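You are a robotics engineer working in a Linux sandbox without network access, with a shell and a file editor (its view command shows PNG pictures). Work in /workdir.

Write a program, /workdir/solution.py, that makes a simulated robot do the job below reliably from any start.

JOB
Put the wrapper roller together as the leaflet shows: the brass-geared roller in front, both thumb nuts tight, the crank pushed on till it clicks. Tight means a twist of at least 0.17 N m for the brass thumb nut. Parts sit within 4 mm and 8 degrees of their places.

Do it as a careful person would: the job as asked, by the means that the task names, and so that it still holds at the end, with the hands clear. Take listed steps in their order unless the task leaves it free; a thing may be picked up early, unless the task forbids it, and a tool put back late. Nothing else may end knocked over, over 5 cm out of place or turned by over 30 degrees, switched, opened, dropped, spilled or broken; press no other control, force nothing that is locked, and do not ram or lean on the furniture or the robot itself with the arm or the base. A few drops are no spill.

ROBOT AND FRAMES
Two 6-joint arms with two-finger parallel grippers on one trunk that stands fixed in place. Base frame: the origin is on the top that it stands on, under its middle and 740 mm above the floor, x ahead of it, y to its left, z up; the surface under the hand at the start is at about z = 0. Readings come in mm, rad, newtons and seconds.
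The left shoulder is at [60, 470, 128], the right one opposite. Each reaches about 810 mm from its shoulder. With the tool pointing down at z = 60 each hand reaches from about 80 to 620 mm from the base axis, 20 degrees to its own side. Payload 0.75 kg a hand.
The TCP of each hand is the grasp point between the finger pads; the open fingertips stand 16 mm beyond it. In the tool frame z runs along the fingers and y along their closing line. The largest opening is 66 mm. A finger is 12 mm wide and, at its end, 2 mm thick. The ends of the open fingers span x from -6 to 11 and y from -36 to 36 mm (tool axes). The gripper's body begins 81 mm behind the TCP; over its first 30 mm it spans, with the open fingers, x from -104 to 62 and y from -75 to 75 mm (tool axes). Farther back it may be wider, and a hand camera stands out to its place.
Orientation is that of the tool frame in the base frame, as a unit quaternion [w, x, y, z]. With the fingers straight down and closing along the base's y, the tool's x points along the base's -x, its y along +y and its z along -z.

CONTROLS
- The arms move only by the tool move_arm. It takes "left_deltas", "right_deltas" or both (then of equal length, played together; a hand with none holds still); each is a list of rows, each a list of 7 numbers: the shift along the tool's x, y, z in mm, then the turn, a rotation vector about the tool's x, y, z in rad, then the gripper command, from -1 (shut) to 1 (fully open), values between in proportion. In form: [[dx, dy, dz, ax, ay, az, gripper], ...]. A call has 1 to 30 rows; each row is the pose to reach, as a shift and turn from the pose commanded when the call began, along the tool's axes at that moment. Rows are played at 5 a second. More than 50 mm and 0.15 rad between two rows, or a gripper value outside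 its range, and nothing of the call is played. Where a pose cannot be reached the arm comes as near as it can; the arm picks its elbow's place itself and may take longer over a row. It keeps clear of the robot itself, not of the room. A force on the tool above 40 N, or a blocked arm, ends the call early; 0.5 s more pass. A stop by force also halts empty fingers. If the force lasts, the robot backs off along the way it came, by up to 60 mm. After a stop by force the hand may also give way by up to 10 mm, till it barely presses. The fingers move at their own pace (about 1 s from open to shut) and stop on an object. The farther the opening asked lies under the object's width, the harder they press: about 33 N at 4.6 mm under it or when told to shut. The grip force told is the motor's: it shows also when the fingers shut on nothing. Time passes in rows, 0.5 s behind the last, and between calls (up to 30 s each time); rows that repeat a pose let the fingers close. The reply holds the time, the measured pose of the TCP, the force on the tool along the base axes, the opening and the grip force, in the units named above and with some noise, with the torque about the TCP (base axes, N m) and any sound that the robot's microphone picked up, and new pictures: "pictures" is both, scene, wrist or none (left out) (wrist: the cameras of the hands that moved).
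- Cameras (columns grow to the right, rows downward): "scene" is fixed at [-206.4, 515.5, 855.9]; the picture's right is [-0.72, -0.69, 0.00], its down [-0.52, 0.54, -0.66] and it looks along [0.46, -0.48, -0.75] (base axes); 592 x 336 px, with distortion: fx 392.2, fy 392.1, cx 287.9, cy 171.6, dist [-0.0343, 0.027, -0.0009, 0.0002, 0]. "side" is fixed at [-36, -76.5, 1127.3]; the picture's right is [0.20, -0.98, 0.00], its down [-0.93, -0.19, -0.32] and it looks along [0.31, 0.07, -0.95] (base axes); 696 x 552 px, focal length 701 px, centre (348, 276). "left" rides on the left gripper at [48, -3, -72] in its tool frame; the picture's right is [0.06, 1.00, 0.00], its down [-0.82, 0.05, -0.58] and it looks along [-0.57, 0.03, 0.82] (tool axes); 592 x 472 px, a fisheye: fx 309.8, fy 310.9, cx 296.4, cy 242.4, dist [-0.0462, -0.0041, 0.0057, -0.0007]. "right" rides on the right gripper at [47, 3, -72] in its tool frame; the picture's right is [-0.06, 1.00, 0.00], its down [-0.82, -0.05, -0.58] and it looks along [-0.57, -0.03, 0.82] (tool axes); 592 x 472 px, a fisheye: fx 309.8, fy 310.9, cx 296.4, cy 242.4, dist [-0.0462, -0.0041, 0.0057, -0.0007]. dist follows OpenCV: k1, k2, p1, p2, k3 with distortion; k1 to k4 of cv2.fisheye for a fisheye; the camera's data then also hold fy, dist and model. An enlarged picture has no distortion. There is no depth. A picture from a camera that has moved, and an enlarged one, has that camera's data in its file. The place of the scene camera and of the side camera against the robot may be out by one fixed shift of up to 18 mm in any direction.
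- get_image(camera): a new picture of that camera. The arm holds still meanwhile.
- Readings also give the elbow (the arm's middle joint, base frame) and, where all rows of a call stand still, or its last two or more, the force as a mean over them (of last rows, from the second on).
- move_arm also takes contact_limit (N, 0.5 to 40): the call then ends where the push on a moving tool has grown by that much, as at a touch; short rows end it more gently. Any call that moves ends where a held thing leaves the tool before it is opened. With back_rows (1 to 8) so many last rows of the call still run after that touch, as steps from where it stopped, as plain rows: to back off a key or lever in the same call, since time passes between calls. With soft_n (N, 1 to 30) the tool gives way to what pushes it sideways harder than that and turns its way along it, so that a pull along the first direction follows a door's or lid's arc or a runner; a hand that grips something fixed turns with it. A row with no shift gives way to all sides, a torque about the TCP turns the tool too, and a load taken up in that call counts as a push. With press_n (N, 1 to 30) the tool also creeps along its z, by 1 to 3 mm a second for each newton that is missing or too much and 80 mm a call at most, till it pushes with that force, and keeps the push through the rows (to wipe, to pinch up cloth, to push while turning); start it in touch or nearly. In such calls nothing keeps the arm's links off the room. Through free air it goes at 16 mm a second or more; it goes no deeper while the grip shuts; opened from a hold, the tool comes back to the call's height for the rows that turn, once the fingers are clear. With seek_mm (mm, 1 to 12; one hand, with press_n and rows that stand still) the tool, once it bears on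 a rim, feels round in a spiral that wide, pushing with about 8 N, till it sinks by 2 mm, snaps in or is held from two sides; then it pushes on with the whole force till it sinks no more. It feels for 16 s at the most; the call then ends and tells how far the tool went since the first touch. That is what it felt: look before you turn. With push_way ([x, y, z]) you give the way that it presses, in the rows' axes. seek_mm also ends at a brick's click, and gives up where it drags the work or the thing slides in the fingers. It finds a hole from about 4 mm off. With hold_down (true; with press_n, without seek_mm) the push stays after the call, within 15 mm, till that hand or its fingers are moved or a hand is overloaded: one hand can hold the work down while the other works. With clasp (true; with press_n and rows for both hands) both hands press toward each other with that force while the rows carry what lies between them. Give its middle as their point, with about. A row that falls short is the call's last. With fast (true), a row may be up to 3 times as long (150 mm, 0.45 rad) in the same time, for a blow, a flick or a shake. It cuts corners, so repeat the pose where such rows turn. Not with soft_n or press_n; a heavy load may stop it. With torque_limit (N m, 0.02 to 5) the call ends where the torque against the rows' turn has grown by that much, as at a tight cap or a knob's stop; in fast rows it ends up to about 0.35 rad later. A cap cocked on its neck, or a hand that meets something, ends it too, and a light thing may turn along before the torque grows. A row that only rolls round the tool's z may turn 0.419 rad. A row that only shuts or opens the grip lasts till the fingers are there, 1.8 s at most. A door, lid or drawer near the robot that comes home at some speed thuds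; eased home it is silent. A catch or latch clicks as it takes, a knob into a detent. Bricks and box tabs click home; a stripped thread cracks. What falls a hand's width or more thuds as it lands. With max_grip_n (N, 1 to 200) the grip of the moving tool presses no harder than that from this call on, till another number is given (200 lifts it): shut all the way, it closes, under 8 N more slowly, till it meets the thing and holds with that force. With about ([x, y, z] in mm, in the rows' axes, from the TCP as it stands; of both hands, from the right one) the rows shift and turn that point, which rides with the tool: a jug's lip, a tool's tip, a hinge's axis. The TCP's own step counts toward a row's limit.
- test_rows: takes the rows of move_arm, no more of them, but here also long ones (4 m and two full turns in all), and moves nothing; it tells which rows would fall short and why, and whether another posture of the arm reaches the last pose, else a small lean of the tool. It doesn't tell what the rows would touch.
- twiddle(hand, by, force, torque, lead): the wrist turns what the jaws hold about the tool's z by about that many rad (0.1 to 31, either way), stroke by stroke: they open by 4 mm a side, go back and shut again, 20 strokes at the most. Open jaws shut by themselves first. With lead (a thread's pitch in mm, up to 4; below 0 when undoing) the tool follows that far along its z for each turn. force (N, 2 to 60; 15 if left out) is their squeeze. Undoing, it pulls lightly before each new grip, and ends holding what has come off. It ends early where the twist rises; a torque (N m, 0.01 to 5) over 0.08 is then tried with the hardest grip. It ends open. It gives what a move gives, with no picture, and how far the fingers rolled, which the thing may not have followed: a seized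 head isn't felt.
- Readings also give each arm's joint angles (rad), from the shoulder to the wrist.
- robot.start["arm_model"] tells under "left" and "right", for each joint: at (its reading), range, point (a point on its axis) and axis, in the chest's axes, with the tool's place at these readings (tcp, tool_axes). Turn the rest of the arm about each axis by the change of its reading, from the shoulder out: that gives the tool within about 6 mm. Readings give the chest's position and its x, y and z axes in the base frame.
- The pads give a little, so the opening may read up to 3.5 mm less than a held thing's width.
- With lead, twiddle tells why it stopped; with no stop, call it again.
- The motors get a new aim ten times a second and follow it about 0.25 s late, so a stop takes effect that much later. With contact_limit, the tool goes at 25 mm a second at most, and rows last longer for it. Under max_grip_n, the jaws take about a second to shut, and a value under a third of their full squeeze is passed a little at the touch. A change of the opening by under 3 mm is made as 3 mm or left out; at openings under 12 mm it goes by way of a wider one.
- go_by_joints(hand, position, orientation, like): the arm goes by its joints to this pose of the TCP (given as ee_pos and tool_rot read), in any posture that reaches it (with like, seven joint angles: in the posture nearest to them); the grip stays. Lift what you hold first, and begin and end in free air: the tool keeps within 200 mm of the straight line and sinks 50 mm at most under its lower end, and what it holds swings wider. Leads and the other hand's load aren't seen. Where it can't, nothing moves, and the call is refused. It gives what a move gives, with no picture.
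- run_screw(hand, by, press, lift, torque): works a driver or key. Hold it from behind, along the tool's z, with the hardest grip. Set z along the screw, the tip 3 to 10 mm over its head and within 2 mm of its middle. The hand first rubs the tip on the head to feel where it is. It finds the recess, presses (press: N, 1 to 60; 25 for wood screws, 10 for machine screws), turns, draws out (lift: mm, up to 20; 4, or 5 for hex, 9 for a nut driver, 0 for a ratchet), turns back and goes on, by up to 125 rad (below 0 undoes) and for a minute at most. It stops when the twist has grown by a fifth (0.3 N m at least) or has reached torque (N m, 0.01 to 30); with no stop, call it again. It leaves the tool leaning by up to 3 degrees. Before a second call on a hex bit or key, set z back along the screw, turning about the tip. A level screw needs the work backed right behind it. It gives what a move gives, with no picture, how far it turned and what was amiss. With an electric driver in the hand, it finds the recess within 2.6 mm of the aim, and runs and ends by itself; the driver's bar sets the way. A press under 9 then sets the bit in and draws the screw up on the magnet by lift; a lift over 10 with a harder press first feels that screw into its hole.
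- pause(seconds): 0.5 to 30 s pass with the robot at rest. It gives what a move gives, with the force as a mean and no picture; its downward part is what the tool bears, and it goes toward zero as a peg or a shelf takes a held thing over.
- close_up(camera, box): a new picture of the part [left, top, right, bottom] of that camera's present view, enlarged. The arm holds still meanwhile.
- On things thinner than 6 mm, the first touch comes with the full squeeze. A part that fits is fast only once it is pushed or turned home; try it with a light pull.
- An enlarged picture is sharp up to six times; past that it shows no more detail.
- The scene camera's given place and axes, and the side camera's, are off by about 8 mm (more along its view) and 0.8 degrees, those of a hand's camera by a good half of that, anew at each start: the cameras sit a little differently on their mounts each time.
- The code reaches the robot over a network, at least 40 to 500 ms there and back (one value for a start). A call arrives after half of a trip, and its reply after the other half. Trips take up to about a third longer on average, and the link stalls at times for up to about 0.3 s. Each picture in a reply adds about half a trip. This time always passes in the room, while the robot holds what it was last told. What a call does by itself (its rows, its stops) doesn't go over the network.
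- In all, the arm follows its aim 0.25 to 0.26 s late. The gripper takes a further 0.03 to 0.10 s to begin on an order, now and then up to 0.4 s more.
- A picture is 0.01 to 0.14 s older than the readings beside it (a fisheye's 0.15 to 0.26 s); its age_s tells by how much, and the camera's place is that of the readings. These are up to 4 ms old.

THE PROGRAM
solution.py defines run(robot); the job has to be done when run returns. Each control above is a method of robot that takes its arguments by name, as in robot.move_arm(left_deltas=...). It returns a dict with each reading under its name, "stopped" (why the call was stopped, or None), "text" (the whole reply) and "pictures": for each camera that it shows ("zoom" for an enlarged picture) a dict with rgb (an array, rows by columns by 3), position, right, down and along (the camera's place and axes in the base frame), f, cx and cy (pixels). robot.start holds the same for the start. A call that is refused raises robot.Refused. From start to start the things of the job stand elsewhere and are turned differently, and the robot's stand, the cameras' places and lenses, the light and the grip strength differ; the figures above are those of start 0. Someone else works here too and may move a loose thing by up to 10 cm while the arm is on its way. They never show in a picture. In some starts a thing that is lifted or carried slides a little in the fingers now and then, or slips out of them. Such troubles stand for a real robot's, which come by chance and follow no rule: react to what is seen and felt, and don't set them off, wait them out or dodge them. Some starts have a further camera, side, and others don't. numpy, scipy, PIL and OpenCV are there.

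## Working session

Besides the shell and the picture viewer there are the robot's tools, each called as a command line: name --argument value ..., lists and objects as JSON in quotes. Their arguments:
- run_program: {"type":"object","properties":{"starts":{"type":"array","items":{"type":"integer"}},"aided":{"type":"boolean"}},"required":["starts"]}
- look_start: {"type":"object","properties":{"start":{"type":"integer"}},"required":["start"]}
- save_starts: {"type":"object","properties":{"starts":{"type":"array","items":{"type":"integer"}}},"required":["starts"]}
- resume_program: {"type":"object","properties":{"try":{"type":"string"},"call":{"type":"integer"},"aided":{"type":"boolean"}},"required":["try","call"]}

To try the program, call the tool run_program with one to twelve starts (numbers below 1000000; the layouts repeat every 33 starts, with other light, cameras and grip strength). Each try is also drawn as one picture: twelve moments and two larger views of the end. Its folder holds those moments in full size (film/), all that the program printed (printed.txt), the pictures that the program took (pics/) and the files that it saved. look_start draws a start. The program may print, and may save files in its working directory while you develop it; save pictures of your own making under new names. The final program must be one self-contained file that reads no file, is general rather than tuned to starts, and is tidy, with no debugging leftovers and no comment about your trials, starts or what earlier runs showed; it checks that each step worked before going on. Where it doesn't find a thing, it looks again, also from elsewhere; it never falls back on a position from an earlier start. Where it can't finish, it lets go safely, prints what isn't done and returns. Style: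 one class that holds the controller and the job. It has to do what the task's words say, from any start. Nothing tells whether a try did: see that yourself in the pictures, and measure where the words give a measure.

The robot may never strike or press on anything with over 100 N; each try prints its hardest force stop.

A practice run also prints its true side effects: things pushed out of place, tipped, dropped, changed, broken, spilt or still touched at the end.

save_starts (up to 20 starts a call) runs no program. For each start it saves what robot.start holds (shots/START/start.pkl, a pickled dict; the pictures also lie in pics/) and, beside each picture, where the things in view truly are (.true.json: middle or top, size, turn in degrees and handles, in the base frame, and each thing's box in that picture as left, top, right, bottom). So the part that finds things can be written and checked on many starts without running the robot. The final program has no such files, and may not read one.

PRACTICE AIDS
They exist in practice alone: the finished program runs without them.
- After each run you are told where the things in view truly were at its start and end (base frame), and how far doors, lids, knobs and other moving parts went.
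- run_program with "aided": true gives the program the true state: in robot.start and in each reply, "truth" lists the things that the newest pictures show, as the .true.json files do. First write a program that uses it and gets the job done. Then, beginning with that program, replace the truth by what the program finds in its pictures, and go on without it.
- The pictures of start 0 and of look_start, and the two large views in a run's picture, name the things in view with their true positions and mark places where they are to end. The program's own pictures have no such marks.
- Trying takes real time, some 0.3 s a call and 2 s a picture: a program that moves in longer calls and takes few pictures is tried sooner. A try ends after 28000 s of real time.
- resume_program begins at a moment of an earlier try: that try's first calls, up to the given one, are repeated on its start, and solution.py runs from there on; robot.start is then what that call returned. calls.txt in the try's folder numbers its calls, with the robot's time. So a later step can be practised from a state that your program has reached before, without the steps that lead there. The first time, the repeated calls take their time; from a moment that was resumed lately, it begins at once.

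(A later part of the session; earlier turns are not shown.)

run_program --starts '[462,464,466,467,468,470,471,472,473,481,487,488]'

```text
start 462: the program ran to its end; ended at 1552 s after 828 calls; force stops 0; side effects: none; picture: runs/063_start462/film.png
truly, at the start (base frame, mm): steel flour pan middle [225.0, 285.0, 18.0], turned -153.0 degrees; white wiper bar middle [515.0, -290.0, 23.0], turned -90.0 degrees; drive roller middle [490.0, 281.0, 25.0], turned 0.0 degrees; blue bearing block middle [294.0, 120.0, 23.0], turned -176.0 degrees; white wiper bar middle [559.0, -355.0, 4.0], turned 87.0 degrees; idler roller middle [420.0, 292.0, 25.0], turned 0.0 degrees; blue bearing block middle [225.0, 32.0, 19.0], turned 83.0 degrees; yellow hopper middle [180.0, -300.0, 26.0], turned -51.0 degrees; grey gear guard middle [375.0, -195.0, 58.0], turned -90.0 degrees; brass thumb nut middle [275.0, -85.0, 17.0], turned -90.0 degrees; brass thumb nut middle [269.0, -139.0, 17.0], turned -77.0 degrees; crank middle [400.0, -317.0, 19.0], turned 0.0 degrees; red roller frame middle [415.0, 14.0, 77.0], turned -90.0 degrees; green drying board middle [385.0, 0.0, 11.0], turned -90.0 degrees; wrapper roller leaflet middle [640.0, 68.0, 133.0], turned -90.0 degrees
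truly, at the end (base frame, mm): steel flour pan middle [413.0, -1.0, 31.0], turned 90.0 degrees; white wiper bar middle [453.0, 0.0, 105.0], turned -90.0 degrees; drive roller middle [399.0, -2.0, 98.0], turned 0.0 degrees; blue bearing block middle [415.0, 91.0, 118.0], turned 90.0 degrees; white wiper bar middle [377.0, 1.0, 105.0], turned 90.0 degrees; idler roller middle [430.0, 6.0, 98.0], turned -180.0 degrees; blue bearing block middle [415.0, -90.0, 118.0], turned 90.0 degrees; yellow hopper middle [415.0, 0.0, 134.0], turned 90.0 degrees; grey gear guard middle [415.0, 115.0, 71.0], turned -90.0 degrees; brass thumb nut middle [415.0, -89.0, 142.0], turned 29.0 degrees; brass thumb nut middle [415.0, 91.0, 142.0], turned -85.0 degrees; crank middle [400.0, -144.0, 70.0], turned 3.0 degrees; delivery label middle [295.0, -650.0, 75.0], turned -90.0 degrees; label feeder middle [321.0, -650.0, 38.0], turned -90.0 degrees; prawn dumpling pack middle [125.0, -665.0, 20.0], turned -87.0 degrees; chicken dumpling pack middle [25.0, -665.0, 20.0], turned -87.0 degrees
Mishap: the idler is not where it was
The wrapper roller is put together.

start 464: the program ran to its end; ended at 1338 s after 787 calls; force stops 0; side effects: none; picture: runs/063_start464/film.png
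truly, at the start (base frame, mm): steel flour pan middle [293.0, 260.0, 18.0], turned -166.0 degrees; white wiper bar middle [515.0, -290.0, 23.0], turned -90.0 degrees; drive roller middle [490.0, 281.0, 25.0], turned 0.0 degrees; blue bearing block middle [202.0, 8.0, 15.0], turned 73.0 degrees; white wiper bar middle [470.0, -290.0, 23.0], turned -90.0 degrees; idler roller middle [420.0, 292.0, 25.0], turned 0.0 degrees; blue bearing block middle [224.0, 87.0, 19.0], turned -127.0 degrees; yellow hopper middle [208.0, -327.0, 26.0], turned 89.0 degrees; grey gear guard middle [375.0, -195.0, 58.0], turned -90.0 degrees; brass thumb nut middle [295.0, -109.0, 17.0], turned -118.0 degrees; brass thumb nut middle [275.0, -155.0, 17.0], turned -90.0 degrees; crank middle [400.0, -317.0, 19.0], turned 0.0 degrees; delivery label middle [295.0, -650.0, 75.0], turned -90.0 degrees; label feeder middle [321.0, -650.0, 38.0], turned -90.0 degrees; red roller frame middle [415.0, 14.0, 77.0], turned -90.0 degrees; green drying board middle [385.0, 0.0, 11.0], turned -90.0 degrees
truly, at the end (base frame, mm): steel flour pan middle [413.0, 1.0, 31.0], turned -90.0 degrees; white wiper bar middle [377.0, -1.0, 105.0], turned -90.0 degrees; drive roller middle [400.0, -3.0, 98.0], turned -180.0 degrees; blue bearing block middle [415.0, 90.0, 118.0], turned 90.0 degrees; white wiper bar middle [452.0, 0.0, 105.0], turned -90.0 degrees; idler roller middle [430.0, 6.0, 98.0], turned 180.0 degrees; blue bearing block middle [415.0, -90.0, 118.0], turned 90.0 degrees; yellow hopper middle [415.0, 0.0, 134.0], turned 90.0 degrees; grey gear guard middle [415.0, 114.0, 71.0], turned -90.0 degrees; brass thumb nut middle [415.0, 90.0, 142.0], turned -129.0 degrees; brass thumb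 nut middle [415.0, -90.0, 142.0], turned -64.0 degrees; crank middle [401.0, -145.0, 70.0], turned 0.0 degrees; delivery label middle [295.0, -650.0, 75.0], turned -90.0 degrees; label feeder middle [321.0, -650.0, 38.0], turned -90.0 degrees; prawn dumpling pack middle [125.0, -665.0, 20.0], turned -87.0 degrees; chicken dumpling pack middle [25.0, -665.0, 20.0], turned -87.0 degrees
Mishap: the hopper is not where it was
Mishap: the right arm was stopped: stopped in row 7 (right hand): the held thing left the tool; the commanded pose is now the measured one
The wrapper roller is put together.

start 466: the program ran to its end; ended at 1347 s after 794 calls; force stops 0; side effects: none; picture: runs/063_start466/film.png
truly, at the start (base frame, mm): steel flour pan middle [262.0, 386.0, 18.0], turned 109.0 degrees; white wiper bar middle [515.0, -290.0, 23.0], turned -90.0 degrees; drive roller middle [490.0, 281.0, 25.0], turned 0.0 degrees; blue bearing block middle [132.0, 184.0, 15.0], turned 50.0 degrees; white wiper bar middle [470.0, -290.0, 23.0], turned -90.0 degrees; idler roller middle [420.0, 292.0, 25.0], turned 0.0 degrees; blue bearing block middle [238.0, 39.0, 23.0], turned 166.0 degrees; yellow hopper middle [243.0, -422.0, 26.0], turned 97.0 degrees; grey gear guard middle [375.0, -195.0, 58.0], turned -90.0 degrees; brass thumb nut middle [275.0, -129.0, 17.0], turned -13.0 degrees; brass thumb nut middle [269.0, -204.0, 17.0], turned 75.0 degrees; crank middle [400.0, -317.0, 19.0], turned 0.0 degrees; delivery label middle [295.0, -650.0, 75.0], turned -90.0 degrees; label feeder middle [321.0, -650.0, 38.0], turned -90.0 degrees; red roller frame middle [415.0, 14.0, 77.0], turned -90.0 degrees; prawn dumpling pack middle [125.0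, -665.0, 20.0], turned -87.0 degrees
truly, at the end (base frame, mm): steel flour pan middle [413.0, -1.0, 31.0], turned -90.0 degrees; white wiper bar middle [377.0, -2.0, 105.0], turned 90.0 degrees; drive roller middle [399.0, -3.0, 98.0], turned 0.0 degrees; blue bearing block middle [415.0, -90.0, 118.0], turned 90.0 degrees; white wiper bar middle [453.0, -1.0, 105.0], turned -90.0 degrees; idler roller middle [431.0, 5.0, 98.0], turned 180.0 degrees; blue bearing block middle [415.0, 89.0, 118.0], turned -90.0 degrees; yellow hopper middle [416.0, -1.0, 134.0], turned -90.0 degrees; grey gear guard middle [415.0, 114.0, 71.0], turned -90.0 degrees; brass thumb nut middle [415.0, -90.0, 142.0], turned -171.0 degrees; brass thumb nut middle [415.0, 90.0, 142.0], turned 99.0 degrees; crank middle [400.0, -145.0, 70.0], turned 4.0 degrees; delivery label middle [295.0, -650.0, 75.0], turned -90.0 degrees; label feeder middle [321.0, -650.0, 38.0], turned -90.0 degrees; prawn dumpling pack middle [125.0, -665.0, 20.0], turned -87.0 degrees; chicken dumpling pack middle [25.0, -665.0, 20.0], turned -87.0 degrees
The wrapper roller is put together.

start 467: the program ran to its end; ended at 1428 s after 801 calls; force stops 0; side effects: none; picture: runs/063_start467/film.png
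truly, at the start (base frame, mm): steel flour pan middle [274.0, 270.0, 18.0], turned -166.0 degrees; white wiper bar middle [515.0, -290.0, 23.0], turned -90.0 degrees; drive roller middle [490.0, 281.0, 25.0], turned 0.0 degrees; blue bearing block middle [280.0, 145.0, 23.0], turned 0.0 degrees; white wiper bar middle [470.0, -290.0, 23.0], turned -90.0 degrees; idler roller middle [420.0, 292.0, 25.0], turned 0.0 degrees; blue bearing block middle [225.0, 52.0, 19.0], turned 55.0 degrees; yellow hopper middle [204.0, -325.0, 26.0], turned -55.0 degrees; grey gear guard middle [375.0, -195.0, 58.0], turned -90.0 degrees; brass thumb nut middle [294.0, -44.0, 17.0], turned 3.0 degrees; brass thumb nut middle [275.0, -155.0, 17.0], turned -90.0 degrees; crank middle [400.0, -317.0, 19.0], turned 0.0 degrees; delivery label middle [295.0, -650.0, 75.0], turned -90.0 degrees; label feeder middle [321.0, -650.0, 38.0], turned -90.0 degrees; red roller frame middle [415.0, 14.0, 77.0], turned -90.0 degrees; prawn dumpling pack middle [125.0, -665.0, 20.0], turned -87.0 degrees
truly, at the end (base frame, mm): steel flour pan middle [413.0, 0.0, 31.0], turned -90.0 degrees; white wiper bar middle [377.0, 0.0, 105.0], turned -90.0 degrees; drive roller middle [399.0, -2.0, 98.0], turned 180.0 degrees; blue bearing block middle [414.0, 91.0, 118.0], turned 90.0 degrees; white wiper bar middle [453.0, 0.0, 105.0], turned -90.0 degrees; idler roller middle [430.0, 7.0, 98.0], turned -180.0 degrees; blue bearing block middle [414.0, -89.0, 119.0], turned -91.0 degrees; yellow hopper middle [414.0, -1.0, 134.0], turned 90.0 degrees; grey gear guard middle [415.0, 115.0, 71.0], turned -90.0 degrees; brass thumb nut middle [415.0, 90.0, 142.0], turned 19.0 degrees; brass thumb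 nut middle [415.0, -90.0, 142.0], turned 44.0 degrees; crank middle [399.0, -144.0, 70.0], turned 1.0 degrees; delivery label middle [295.0, -650.0, 75.0], turned -90.0 degrees; label feeder middle [321.0, -650.0, 38.0], turned -90.0 degrees; prawn dumpling pack middle [125.0, -665.0, 20.0], turned -87.0 degrees; chicken dumpling pack middle [25.0, -665.0, 20.0], turned -87.0 degrees
The wrapper roller is put together.

start 468: the program ran to its end; ended at 569 s after 315 calls; force stops 0; side effects: none; picture: runs/063_start468/film.png
truly, at the start (base frame, mm): steel flour pan middle [267.0, 343.0, 18.0], turned 145.0 degrees; white wiper bar middle [490.0, -397.0, 23.0], turned 83.0 degrees; drive roller middle [490.0, 281.0, 25.0], turned 0.0 degrees; blue bearing block middle [127.0, -63.0, 15.0], turned -2.0 degrees; white wiper bar middle [557.0, -356.0, 15.0], turned 96.0 degrees; idler roller middle [420.0, 292.0, 25.0], turned 0.0 degrees; blue bearing block middle [266.0, 113.0, 23.0], turned 25.0 degrees; yellow hopper middle [213.0, -334.0, 26.0], turned -116.0 degrees; grey gear guard middle [375.0, -195.0, 58.0], turned -90.0 degrees; brass thumb nut middle [274.0, -109.0, 17.0], turned -139.0 degrees; brass thumb nut middle [275.0, -155.0, 17.0], turned -90.0 degrees; crank middle [400.0, -317.0, 19.0], turned 0.0 degrees; delivery label middle [295.0, -650.0, 75.0], turned -90.0 degrees; label feeder middle [321.0, -650.0, 38.0], turned -90.0 degrees; red roller frame middle [415.0, 14.0, 77.0], turned -90.0 degrees; green drying board middle [385.0, 0.0, 11.0], turned -90.0 degrees
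truly, at the end (base frame, mm): steel flour pan middle [414.0, 1.0, 31.0], turned -90.0 degrees; white wiper bar middle [454.0, 0.0, 105.0], turned 90.0 degrees; drive roller middle [555.0, 280.0, 19.0], turned -7.0 degrees; blue bearing block middle [127.0, -63.0, 15.0], turned -2.0 degrees; white wiper bar middle [377.0, 1.0, 105.0], turned 90.0 degrees; idler roller middle [431.0, 6.0, 98.0], turned -180.0 degrees; blue bearing block middle [266.0, 113.0, 23.0], turned 25.0 degrees; yellow hopper middle [213.0, -334.0, 26.0], turned -116.0 degrees; grey gear guard middle [375.0, -195.0, 58.0], turned -90.0 degrees; brass thumb nut middle [274.0, -109.0, 17.0], turned -139.0 degrees; brass thumb nut middle [275.0, -155.0, 17.0], turned -90.0 degrees; crank middle [400.0, -317.0, 19.0], turned 0.0 degrees; delivery label middle [295.0, -650.0, 75.0], turned -90.0 degrees; label feeder middle [321.0, -650.0, 38.0], turned -90.0 degrees; prawn dumpling pack middle [125.0, -665.0, 20.0], turned -87.0 degrees; chicken dumpling pack middle [25.0, -665.0, 20.0], turned -87.0 degrees
Mishap: the left arm was stopped: stopped in row 6 (left hand): the held thing left the tool; the commanded pose is now the measured one
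Stopped: no drive roller was found
Not done: drive roller, block, nut, guard, hopper, crank

start 470: the program ran to its end; ended at 1361 s after 866 calls; force stops 0; side effects: none; picture: runs/063_start470/film.png
truly, at the start (base frame, mm): steel flour pan middle [216.0, 292.0, 18.0], turned -172.0 degrees; white wiper bar middle [465.0, -340.0, 23.0], turned -90.0 degrees; drive roller middle [440.0, 231.0, 25.0], turned 0.0 degrees; blue bearing block middle [139.0, -155.0, 15.0], turned 73.0 degrees; white wiper bar middle [420.0, -340.0, 23.0], turned -90.0 degrees; idler roller middle [370.0, 242.0, 25.0], turned 0.0 degrees; blue bearing block middle [128.0, -232.0, 15.0], turned 129.0 degrees; yellow hopper middle [212.0, -401.0, 30.0], turned -68.0 degrees; grey gear guard middle [325.0, -245.0, 58.0], turned -90.0 degrees; brass thumb nut middle [225.0, -135.0, 17.0], turned -90.0 degrees; brass thumb nut middle [225.0, -205.0, 17.0], turned -90.0 degrees; crank middle [350.0, -367.0, 19.0], turned 0.0 degrees; red roller frame middle [365.0, -36.0, 77.0], turned -90.0 degrees; green drying board middle [335.0, -50.0, 11.0], turned -90.0 degrees; delivery label middle [245.0, -700.0, 75.0], turned -90.0 degrees; label feeder middle [271.0, -700.0, 38.0], turned -90.0 degrees
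truly, at the end (base frame, mm): steel flour pan middle [364.0, -50.0, 31.0], turned 90.0 degrees; white wiper bar middle [403.0, -50.0, 105.0], turned -90.0 degrees; drive roller middle [349.0, -54.0, 98.0], turned 0.0 degrees; blue bearing block middle [365.0, -141.0, 119.0], turned -90.0 degrees; white wiper bar middle [327.0, -51.0, 105.0], turned -90.0 degrees; idler roller middle [381.0, -43.0, 98.0], turned 180.0 degrees; blue bearing block middle [230.0, 51.0, 23.0], turned -30.0 degrees; yellow hopper middle [212.0, -401.0, 30.0], turned -68.0 degrees; grey gear guard middle [325.0, -245.0, 58.0], turned -90.0 degrees; brass thumb nut middle [225.0, -135.0, 17.0], turned -90.0 degrees; brass thumb nut middle [225.0, -205.0, 17.0], turned -90.0 degrees; crank middle [350.0, -368.0, 19.0], turned 0.0 degrees; delivery label middle [245.0, -700.0, 75.0], turned -90.0 degrees; label feeder middle [271.0, -700.0, 38.0], turned -90.0 degrees; prawn dumpling pack middle [75.0, -715.0, 20.0], turned -87.0 degrees
Mishap: the bar is not in its seat
Mishap: the idler did not go in
Mishap: the right arm was stopped: stopped in row 8 (right hand): the held thing left the tool; the commanded pose is now the measured one
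Stopped: the work does not get on
Not done: block, nut, guard, hopper, crank

start 471: the program ran to its end; ended at 1594 s after 804 calls; force stops 0; side effects: none; picture: runs/063_start471/film.png
truly, at the start (base frame, mm): steel flour pan middle [273.0, 328.0, 18.0], turned 35.0 degrees; white wiper bar middle [554.0, -328.0, 15.0], turned 89.0 degrees; drive roller middle [490.0, 281.0, 25.0], turned 0.0 degrees; blue bearing block middle [207.0, -65.0, 10.0], turned -5.0 degrees; white wiper bar middle [470.0, -290.0, 23.0], turned -90.0 degrees; idler roller middle [420.0, 292.0, 25.0], turned 0.0 degrees; blue bearing block middle [210.0, 156.0, 10.0], turned 160.0 degrees; yellow hopper middle [258.0, -353.0, 30.0], turned 167.0 degrees; grey gear guard middle [375.0, -195.0, 58.0], turned -90.0 degrees; brass thumb nut middle [275.0, -85.0, 17.0], turned -90.0 degrees; brass thumb nut middle [275.0, -155.0, 17.0], turned -90.0 degrees; crank middle [400.0, -317.0, 19.0], turned 0.0 degrees; red roller frame middle [415.0, 14.0, 77.0], turned -90.0 degrees; green drying board middle [385.0, 0.0, 11.0], turned -90.0 degrees; wrapper roller leaflet middle [644.0, 2.0, 133.0], turned -90.0 degrees
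truly, at the end (base frame, mm): steel flour pan middle [413.0, 2.0, 31.0], turned 90.0 degrees; white wiper bar middle [376.0, 1.0, 105.0], turned 90.0 degrees; drive roller middle [399.0, -2.0, 98.0], turned -180.0 degrees; blue bearing block middle [415.0, 91.0, 118.0], turned -91.0 degrees; white wiper bar middle [453.0, -1.0, 105.0], turned -90.0 degrees; idler roller middle [430.0, 5.0, 98.0], turned -180.0 degrees; blue bearing block middle [414.0, -91.0, 118.0], turned -91.0 degrees; yellow hopper middle [415.0, -1.0, 134.0], turned -90.0 degrees; grey gear guard middle [415.0, 115.0, 71.0], turned -90.0 degrees; brass thumb nut middle [415.0, 90.0, 142.0], turned -127.0 degrees; brass thumb nut middle [415.0, -90.0, 142.0], turned -41.0 degrees; crank middle [399.0, -144.0, 70.0], turned 33.0 degrees; delivery label middle [295.0, -650.0, 75.0], turned -90.0 degrees; label feeder middle [321.0, -650.0, 38.0], turned -90.0 degrees; prawn dumpling pack middle [125.0, -665.0, 20.0], turned -87.0 degrees; chicken dumpling pack middle [25.0, -665.0, 20.0], turned -87.0 degrees
Mishap: the bar is not where it was
The wrapper roller is put together.

start 472: the program ran to its end; ended at 1660 s after 863 calls; force stops 0; side effects: none; picture: runs/063_start472/film.png
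truly, at the start (base frame, mm): steel flour pan middle [285.0, 293.0, 18.0], turned 12.0 degrees; white wiper bar middle [515.0, -340.0, 23.0], turned -90.0 degrees; drive roller middle [490.0, 231.0, 25.0], turned 0.0 degrees; blue bearing block middle [286.0, 137.0, 23.0], turned 173.0 degrees; white wiper bar middle [470.0, -340.0, 23.0], turned -90.0 degrees; idler roller middle [420.0, 242.0, 25.0], turned 0.0 degrees; blue bearing block middle [167.0, -129.0, 15.0], turned -89.0 degrees; yellow hopper middle [248.0, -367.0, 26.0], turned -81.0 degrees; grey gear guard middle [375.0, -245.0, 58.0], turned -90.0 degrees; brass thumb nut middle [291.0, -143.0, 17.0], turned -49.0 degrees; brass thumb nut middle [296.0, -226.0, 17.0], turned -23.0 degrees; crank middle [400.0, -367.0, 19.0], turned 0.0 degrees; red roller frame middle [415.0, -36.0, 77.0], turned -90.0 degrees; green drying board middle [385.0, -50.0, 11.0], turned -90.0 degrees; wrapper roller leaflet middle [637.0, -50.0, 133.0], turned -90.0 degrees
truly, at the end (base frame, mm): steel flour pan middle [413.0, -49.0, 31.0], turned 90.0 degrees; white wiper bar middle [452.0, -50.0, 105.0], turned -90.0 degrees; drive roller middle [399.0, -52.0, 98.0], turned 0.0 degrees; blue bearing block middle [415.0, 40.0, 118.0], turned 90.0 degrees; white wiper bar middle [377.0, -51.0, 105.0], turned -90.0 degrees; idler roller middle [431.0, -44.0, 98.0], turned 180.0 degrees; blue bearing block middle [415.0, -139.0, 118.0], turned -90.0 degrees; yellow hopper middle [416.0, -50.0, 134.0], turned 90.0 degrees; grey gear guard middle [414.0, 64.0, 71.0], turned -90.0 degrees; brass thumb nut middle [415.0, -140.0, 142.0], turned -112.0 degrees; brass thumb nut middle [415.0, 40.0, 142.0], turned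 24.0 degrees; crank middle [399.0, -194.0, 70.0], turned 3.0 degrees; delivery label middle [295.0, -700.0, 75.0], turned -90.0 degrees; label feeder middle [321.0, -700.0, 38.0], turned -90.0 degrees; prawn dumpling pack middle [125.0, -715.0, 20.0], turned -87.0 degrees; chicken dumpling pack middle [25.0, -715.0, 20.0], turned -87.0 degrees
Mishap: the bar is not in its seat
Mishap: the idler is not where it was
Mishap: the nut is not where it was
Mishap: a nut did not get tight
The wrapper roller is put together.

start 473: the program ran to its end; ended at 1369 s after 753 calls; force stops 0; side effects: none; picture: runs/063_start473/film.png
truly, at the start (base frame, mm): steel flour pan middle [218.0, 351.0, 17.0], turned -33.0 degrees; white wiper bar middle [515.0, -290.0, 23.0], turned -90.0 degrees; drive roller middle [490.0, 281.0, 25.0], turned 0.0 degrees; blue bearing block middle [171.0, -119.0, 15.0], turned 70.0 degrees; white wiper bar middle [470.0, -290.0, 23.0], turned -90.0 degrees; idler roller middle [420.0, 292.0, 25.0], turned 0.0 degrees; blue bearing block middle [284.0, -10.0, 23.0], turned -12.0 degrees; yellow hopper middle [215.0, -323.0, 26.0], turned 123.0 degrees; grey gear guard middle [375.0, -195.0, 58.0], turned -90.0 degrees; brass thumb nut middle [282.0, -111.0, 17.0], turned -109.0 degrees; brass thumb nut middle [295.0, -190.0, 17.0], turned 63.0 degrees; crank middle [400.0, -317.0, 19.0], turned 0.0 degrees; red roller frame middle [415.0, 14.0, 77.0], turned -90.0 degrees; green drying board middle [385.0, 0.0, 11.0], turned -90.0 degrees; wrapper roller leaflet middle [637.0, 0.0, 133.0], turned -90.0 degrees
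truly, at the end (base frame, mm): steel flour pan middle [414.0, 0.0, 31.0], turned 90.0 degrees; white wiper bar middle [378.0, 1.0, 105.0], turned -90.0 degrees; drive roller middle [400.0, -2.0, 98.0], turned 0.0 degrees; blue bearing block middle [415.0, -90.0, 118.0], turned 90.0 degrees; white wiper bar middle [453.0, -1.0, 105.0], turned -90.0 degrees; idler roller middle [431.0, 7.0, 98.0], turned -180.0 degrees; blue bearing block middle [415.0, 91.0, 118.0], turned 90.0 degrees; yellow hopper middle [416.0, -1.0, 134.0], turned -90.0 degrees; grey gear guard middle [416.0, 115.0, 71.0], turned -90.0 degrees; brass thumb nut middle [415.0, 91.0, 142.0], turned -118.0 degrees; brass thumb nut middle [415.0, -89.0, 142.0], turned 113.0 degrees; crank middle [401.0, -144.0, 70.0], turned 0.0 degrees; delivery label middle [295.0, -650.0, 75.0], turned -90.0 degrees; label feeder middle [321.0, -650.0, 38.0], turned -90.0 degrees; prawn dumpling pack middle [125.0, -665.0, 20.0], turned -87.0 degrees; chicken dumpling pack middle [25.0, -665.0, 20.0], turned -87.0 degrees
The wrapper roller is put together.

start 481: the program ran to its end; ended at 1543 s after 779 calls; force stops 0; side effects: none; picture: runs/063_start481/film.png
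truly, at the start (base frame, mm): steel flour pan middle [209.0, 342.0, 16.0], turned 89.0 degrees; white wiper bar middle [515.0, -290.0, 23.0], turned -90.0 degrees; drive roller middle [490.0, 281.0, 25.0], turned 0.0 degrees; blue bearing block middle [209.0, 162.0, 10.0], turned -21.0 degrees; white wiper bar middle [470.0, -290.0, 23.0], turned -90.0 degrees; idler roller middle [420.0, 292.0, 25.0], turned 0.0 degrees; blue bearing block middle [201.0, 37.0, 15.0], turned -45.0 degrees; yellow hopper middle [242.0, -385.0, 26.0], turned 157.0 degrees; grey gear guard middle [375.0, -195.0, 58.0], turned -90.0 degrees; brass thumb nut middle [258.0, -54.0, 17.0], turned -1.0 degrees; brass thumb nut middle [275.0, -155.0, 17.0], turned -90.0 degrees; crank middle [400.0, -317.0, 19.0], turned 0.0 degrees; delivery label middle [295.0, -650.0, 75.0], turned -90.0 degrees; label feeder middle [321.0, -650.0, 38.0], turned -90.0 degrees; red roller frame middle [415.0, 14.0, 77.0], turned -90.0 degrees; green drying board middle [385.0, 0.0, 11.0], turned -90.0 degrees
truly, at the end (base frame, mm): steel flour pan middle [413.0, 0.0, 31.0], turned -90.0 degrees; white wiper bar middle [376.0, -1.0, 105.0], turned -90.0 degrees; drive roller middle [399.0, -2.0, 98.0], turned 0.0 degrees; blue bearing block middle [415.0, -90.0, 118.0], turned 92.0 degrees; white wiper bar middle [453.0, 0.0, 105.0], turned -90.0 degrees; idler roller middle [431.0, 7.0, 98.0], turned -180.0 degrees; blue bearing block middle [415.0, 91.0, 118.0], turned -90.0 degrees; yellow hopper middle [415.0, 0.0, 134.0], turned -90.0 degrees; grey gear guard middle [415.0, 114.0, 71.0], turned -90.0 degrees; brass thumb nut middle [415.0, 90.0, 142.0], turned 16.0 degrees; brass thumb nut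 middle [415.0, -90.0, 142.0], turned 106.0 degrees; crank middle [399.0, -144.0, 70.0], turned 8.0 degrees; delivery label middle [295.0, -650.0, 75.0], turned -90.0 degrees; label feeder middle [321.0, -650.0, 38.0], turned -90.0 degrees; prawn dumpling pack middle [125.0, -665.0, 20.0], turned -87.0 degrees; chicken dumpling pack middle [25.0, -665.0, 20.0], turned -87.0 degrees
The wrapper roller is put together.

start 487: the program ran to its end; ended at 1251 s after 701 calls; force stops 0; side effects: none; picture: runs/063_start487/film.png
truly, at the start (base frame, mm): steel flour pan middle [248.0, 283.0, 18.0], turned 94.0 degrees; white wiper bar middle [560.0, -467.0, 4.0], turned -124.0 degrees; drive roller middle [490.0, 231.0, 25.0], turned 0.0 degrees; blue bearing block middle [298.0, -82.0, 23.0], turned 174.0 degrees; white wiper bar middle [334.0, -438.0, 23.0], turned 87.0 degrees; idler roller middle [420.0, 242.0, 25.0], turned 0.0 degrees; blue bearing block middle [158.0, 92.0, 15.0], turned -24.0 degrees; yellow hopper middle [205.0, -334.0, 28.0], turned 149.0 degrees; grey gear guard middle [375.0, -245.0, 58.0], turned -90.0 degrees; brass thumb nut middle [270.0, -162.0, 17.0], turned -24.0 degrees; brass thumb nut middle [275.0, -205.0, 17.0], turned -90.0 degrees; crank middle [400.0, -367.0, 19.0], turned 0.0 degrees; red roller frame middle [415.0, -36.0, 77.0], turned -90.0 degrees; green drying board middle [385.0, -50.0, 11.0], turned -90.0 degrees; wrapper roller leaflet middle [641.0, -34.0, 133.0], turned -90.0 degrees
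truly, at the end (base frame, mm): steel flour pan middle [413.0, -51.0, 31.0], turned -90.0 degrees; white wiper bar middle [377.0, -49.0, 105.0], turned -90.0 degrees; drive roller middle [400.0, -52.0, 98.0], turned 0.0 degrees; blue bearing block middle [415.0, -140.0, 118.0], turned 90.0 degrees; white wiper bar middle [452.0, -50.0, 105.0], turned 90.0 degrees; idler roller middle [430.0, -44.0, 98.0], turned 180.0 degrees; blue bearing block middle [415.0, 41.0, 118.0], turned 90.0 degrees; yellow hopper middle [415.0, -50.0, 134.0], turned -90.0 degrees; grey gear guard middle [414.0, 65.0, 71.0], turned -90.0 degrees; brass thumb nut middle [415.0, -140.0, 142.0], turned -117.0 degrees; brass thumb nut middle [415.0, 40.0, 142.0], turned -40.0 degrees; crank middle [400.0, -194.0, 70.0], turned 6.0 degrees; delivery label middle [295.0, -700.0, 75.0], turned -90.0 degrees; label feeder middle [321.0, -700.0, 38.0], turned -90.0 degrees; prawn dumpling pack middle [125.0, -715.0, 20.0], turned -87.0 degrees; chicken dumpling pack middle [25.0, -715.0, 20.0], turned -87.0 degrees
The wrapper roller is put together.

start 488: the program ran to its end; ended at 1331 s after 827 calls; force stops 0; side effects: none; picture: runs/063_start488/film.png
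truly, at the start (base frame, mm): steel flour pan middle [207.0, 271.0, 16.0], turned 167.0 degrees; white wiper bar middle [515.0, -290.0, 23.0], turned -90.0 degrees; drive roller middle [490.0, 281.0, 25.0], turned 0.0 degrees; blue bearing block middle [209.0, 132.0, 10.0], turned -161.0 degrees; white wiper bar middle [470.0, -290.0, 23.0], turned -90.0 degrees; idler roller middle [420.0, 292.0, 25.0], turned 0.0 degrees; blue bearing block middle [267.0, -226.0, 23.0], turned 115.0 degrees; yellow hopper middle [234.0, -386.0, 26.0], turned 121.0 degrees; grey gear guard middle [375.0, -195.0, 58.0], turned -90.0 degrees; brass thumb nut middle [275.0, -85.0, 17.0], turned -90.0 degrees; brass thumb nut middle [287.0, -129.0, 17.0], turned 128.0 degrees; crank middle [400.0, -317.0, 19.0], turned 0.0 degrees; red roller frame middle [415.0, 14.0, 77.0], turned -90.0 degrees; green drying board middle [385.0, 0.0, 11.0], turned -90.0 degrees; wrapper roller leaflet middle [645.0, 19.0, 133.0], turned -90.0 degrees
truly, at the end (base frame, mm): steel flour pan middle [413.0, 1.0, 31.0], turned -90.0 degrees; white wiper bar middle [376.0, 0.0, 105.0], turned -90.0 degrees; drive roller middle [399.0, -2.0, 98.0], turned 0.0 degrees; blue bearing block middle [415.0, 91.0, 118.0], turned 89.0 degrees; white wiper bar middle [453.0, -1.0, 105.0], turned -90.0 degrees; idler roller middle [431.0, 6.0, 98.0], turned 180.0 degrees; blue bearing block middle [414.0, -91.0, 118.0], turned -90.0 degrees; yellow hopper middle [415.0, 0.0, 134.0], turned -90.0 degrees; grey gear guard middle [415.0, 115.0, 71.0], turned -90.0 degrees; brass thumb nut middle [415.0, 90.0, 142.0], turned -98.0 degrees; brass thumb nut middle [415.0, -90.0, 142.0], turned -85.0 degrees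; crank middle [399.0, -144.0, 70.0], turned 1.0 degrees; delivery label middle [295.0, -650.0, 75.0], turned -90.0 degrees; label feeder middle [321.0, -650.0, 38.0], turned -90.0 degrees; prawn dumpling pack middle [125.0, -665.0, 20.0], turned -87.0 degrees; chicken dumpling pack middle [25.0, -665.0, 20.0], turned -87.0 degrees
Mishap: the left arm was stopped: stopped in row 5 (left hand): the held thing left the tool; the commanded pose is now the measured one
The wrapper roller is put together.
```

```bash
cd /workdir; ls runs/063_start468/pics | tail -30; tail -40 runs/063_start468/calls.txt | tr '\n' ';'; echo; ls runs/063_start470/pics | wc -l
```

```text
306_left.json
306_left.png
309_left.json
309_left.png
312_left.json
312_left.png
316_right.json
316_right.png
320_right.json
320_right.png
323_right.json
323_right.png
326_right.json
326_right.png
331_left.json
331_left.png
334_left.json
334_left.png
337_left.json
337_left.png
340_left.json
340_left.png
344_right.json
344_right.png
348_right.json
348_right.png
351_right.json
351_right.png
354_right.json
354_right.png
276 452.1 s move_arm;277 454.9 s move_arm;278 456.0 s pause;279 456.1 s get_image;280 458.9 s move_arm;281 460.0 s pause;282 460.1 s get_image;283 463.7 s move_arm;284 464.8 s pause;285 464.8 s get_image;286 467.7 s move_arm;287 468.7 s pause;288 468.8 s get_image;289 500.6 s move_arm;290 505.1 s move_arm;291 506.2 s pause;292 506.3 s get_image;293 508.3 s move_arm;294 509.4 s pause;295 509.5 s get_image;296 512.3 s move_arm;297 513.4 s pause;298 513.5 s get_image;299 515.7 s move_arm;300 516.8 s pause;301 516.8 s get_image;302 519.7 s move_arm;303 524.1 s move_arm;304 525.2 s pause;305 525.2 s get_image;306 527.3 s move_arm;307 528.3 s pause;308 528.5 s get_image;309 531.3 s move_arm;310 532.4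 s pause;311 532.6 s get_image;312 534.8 s move_arm;313 535.8 s pause;314 535.9 s get_image;315 568.9 s move_arm;
322
```

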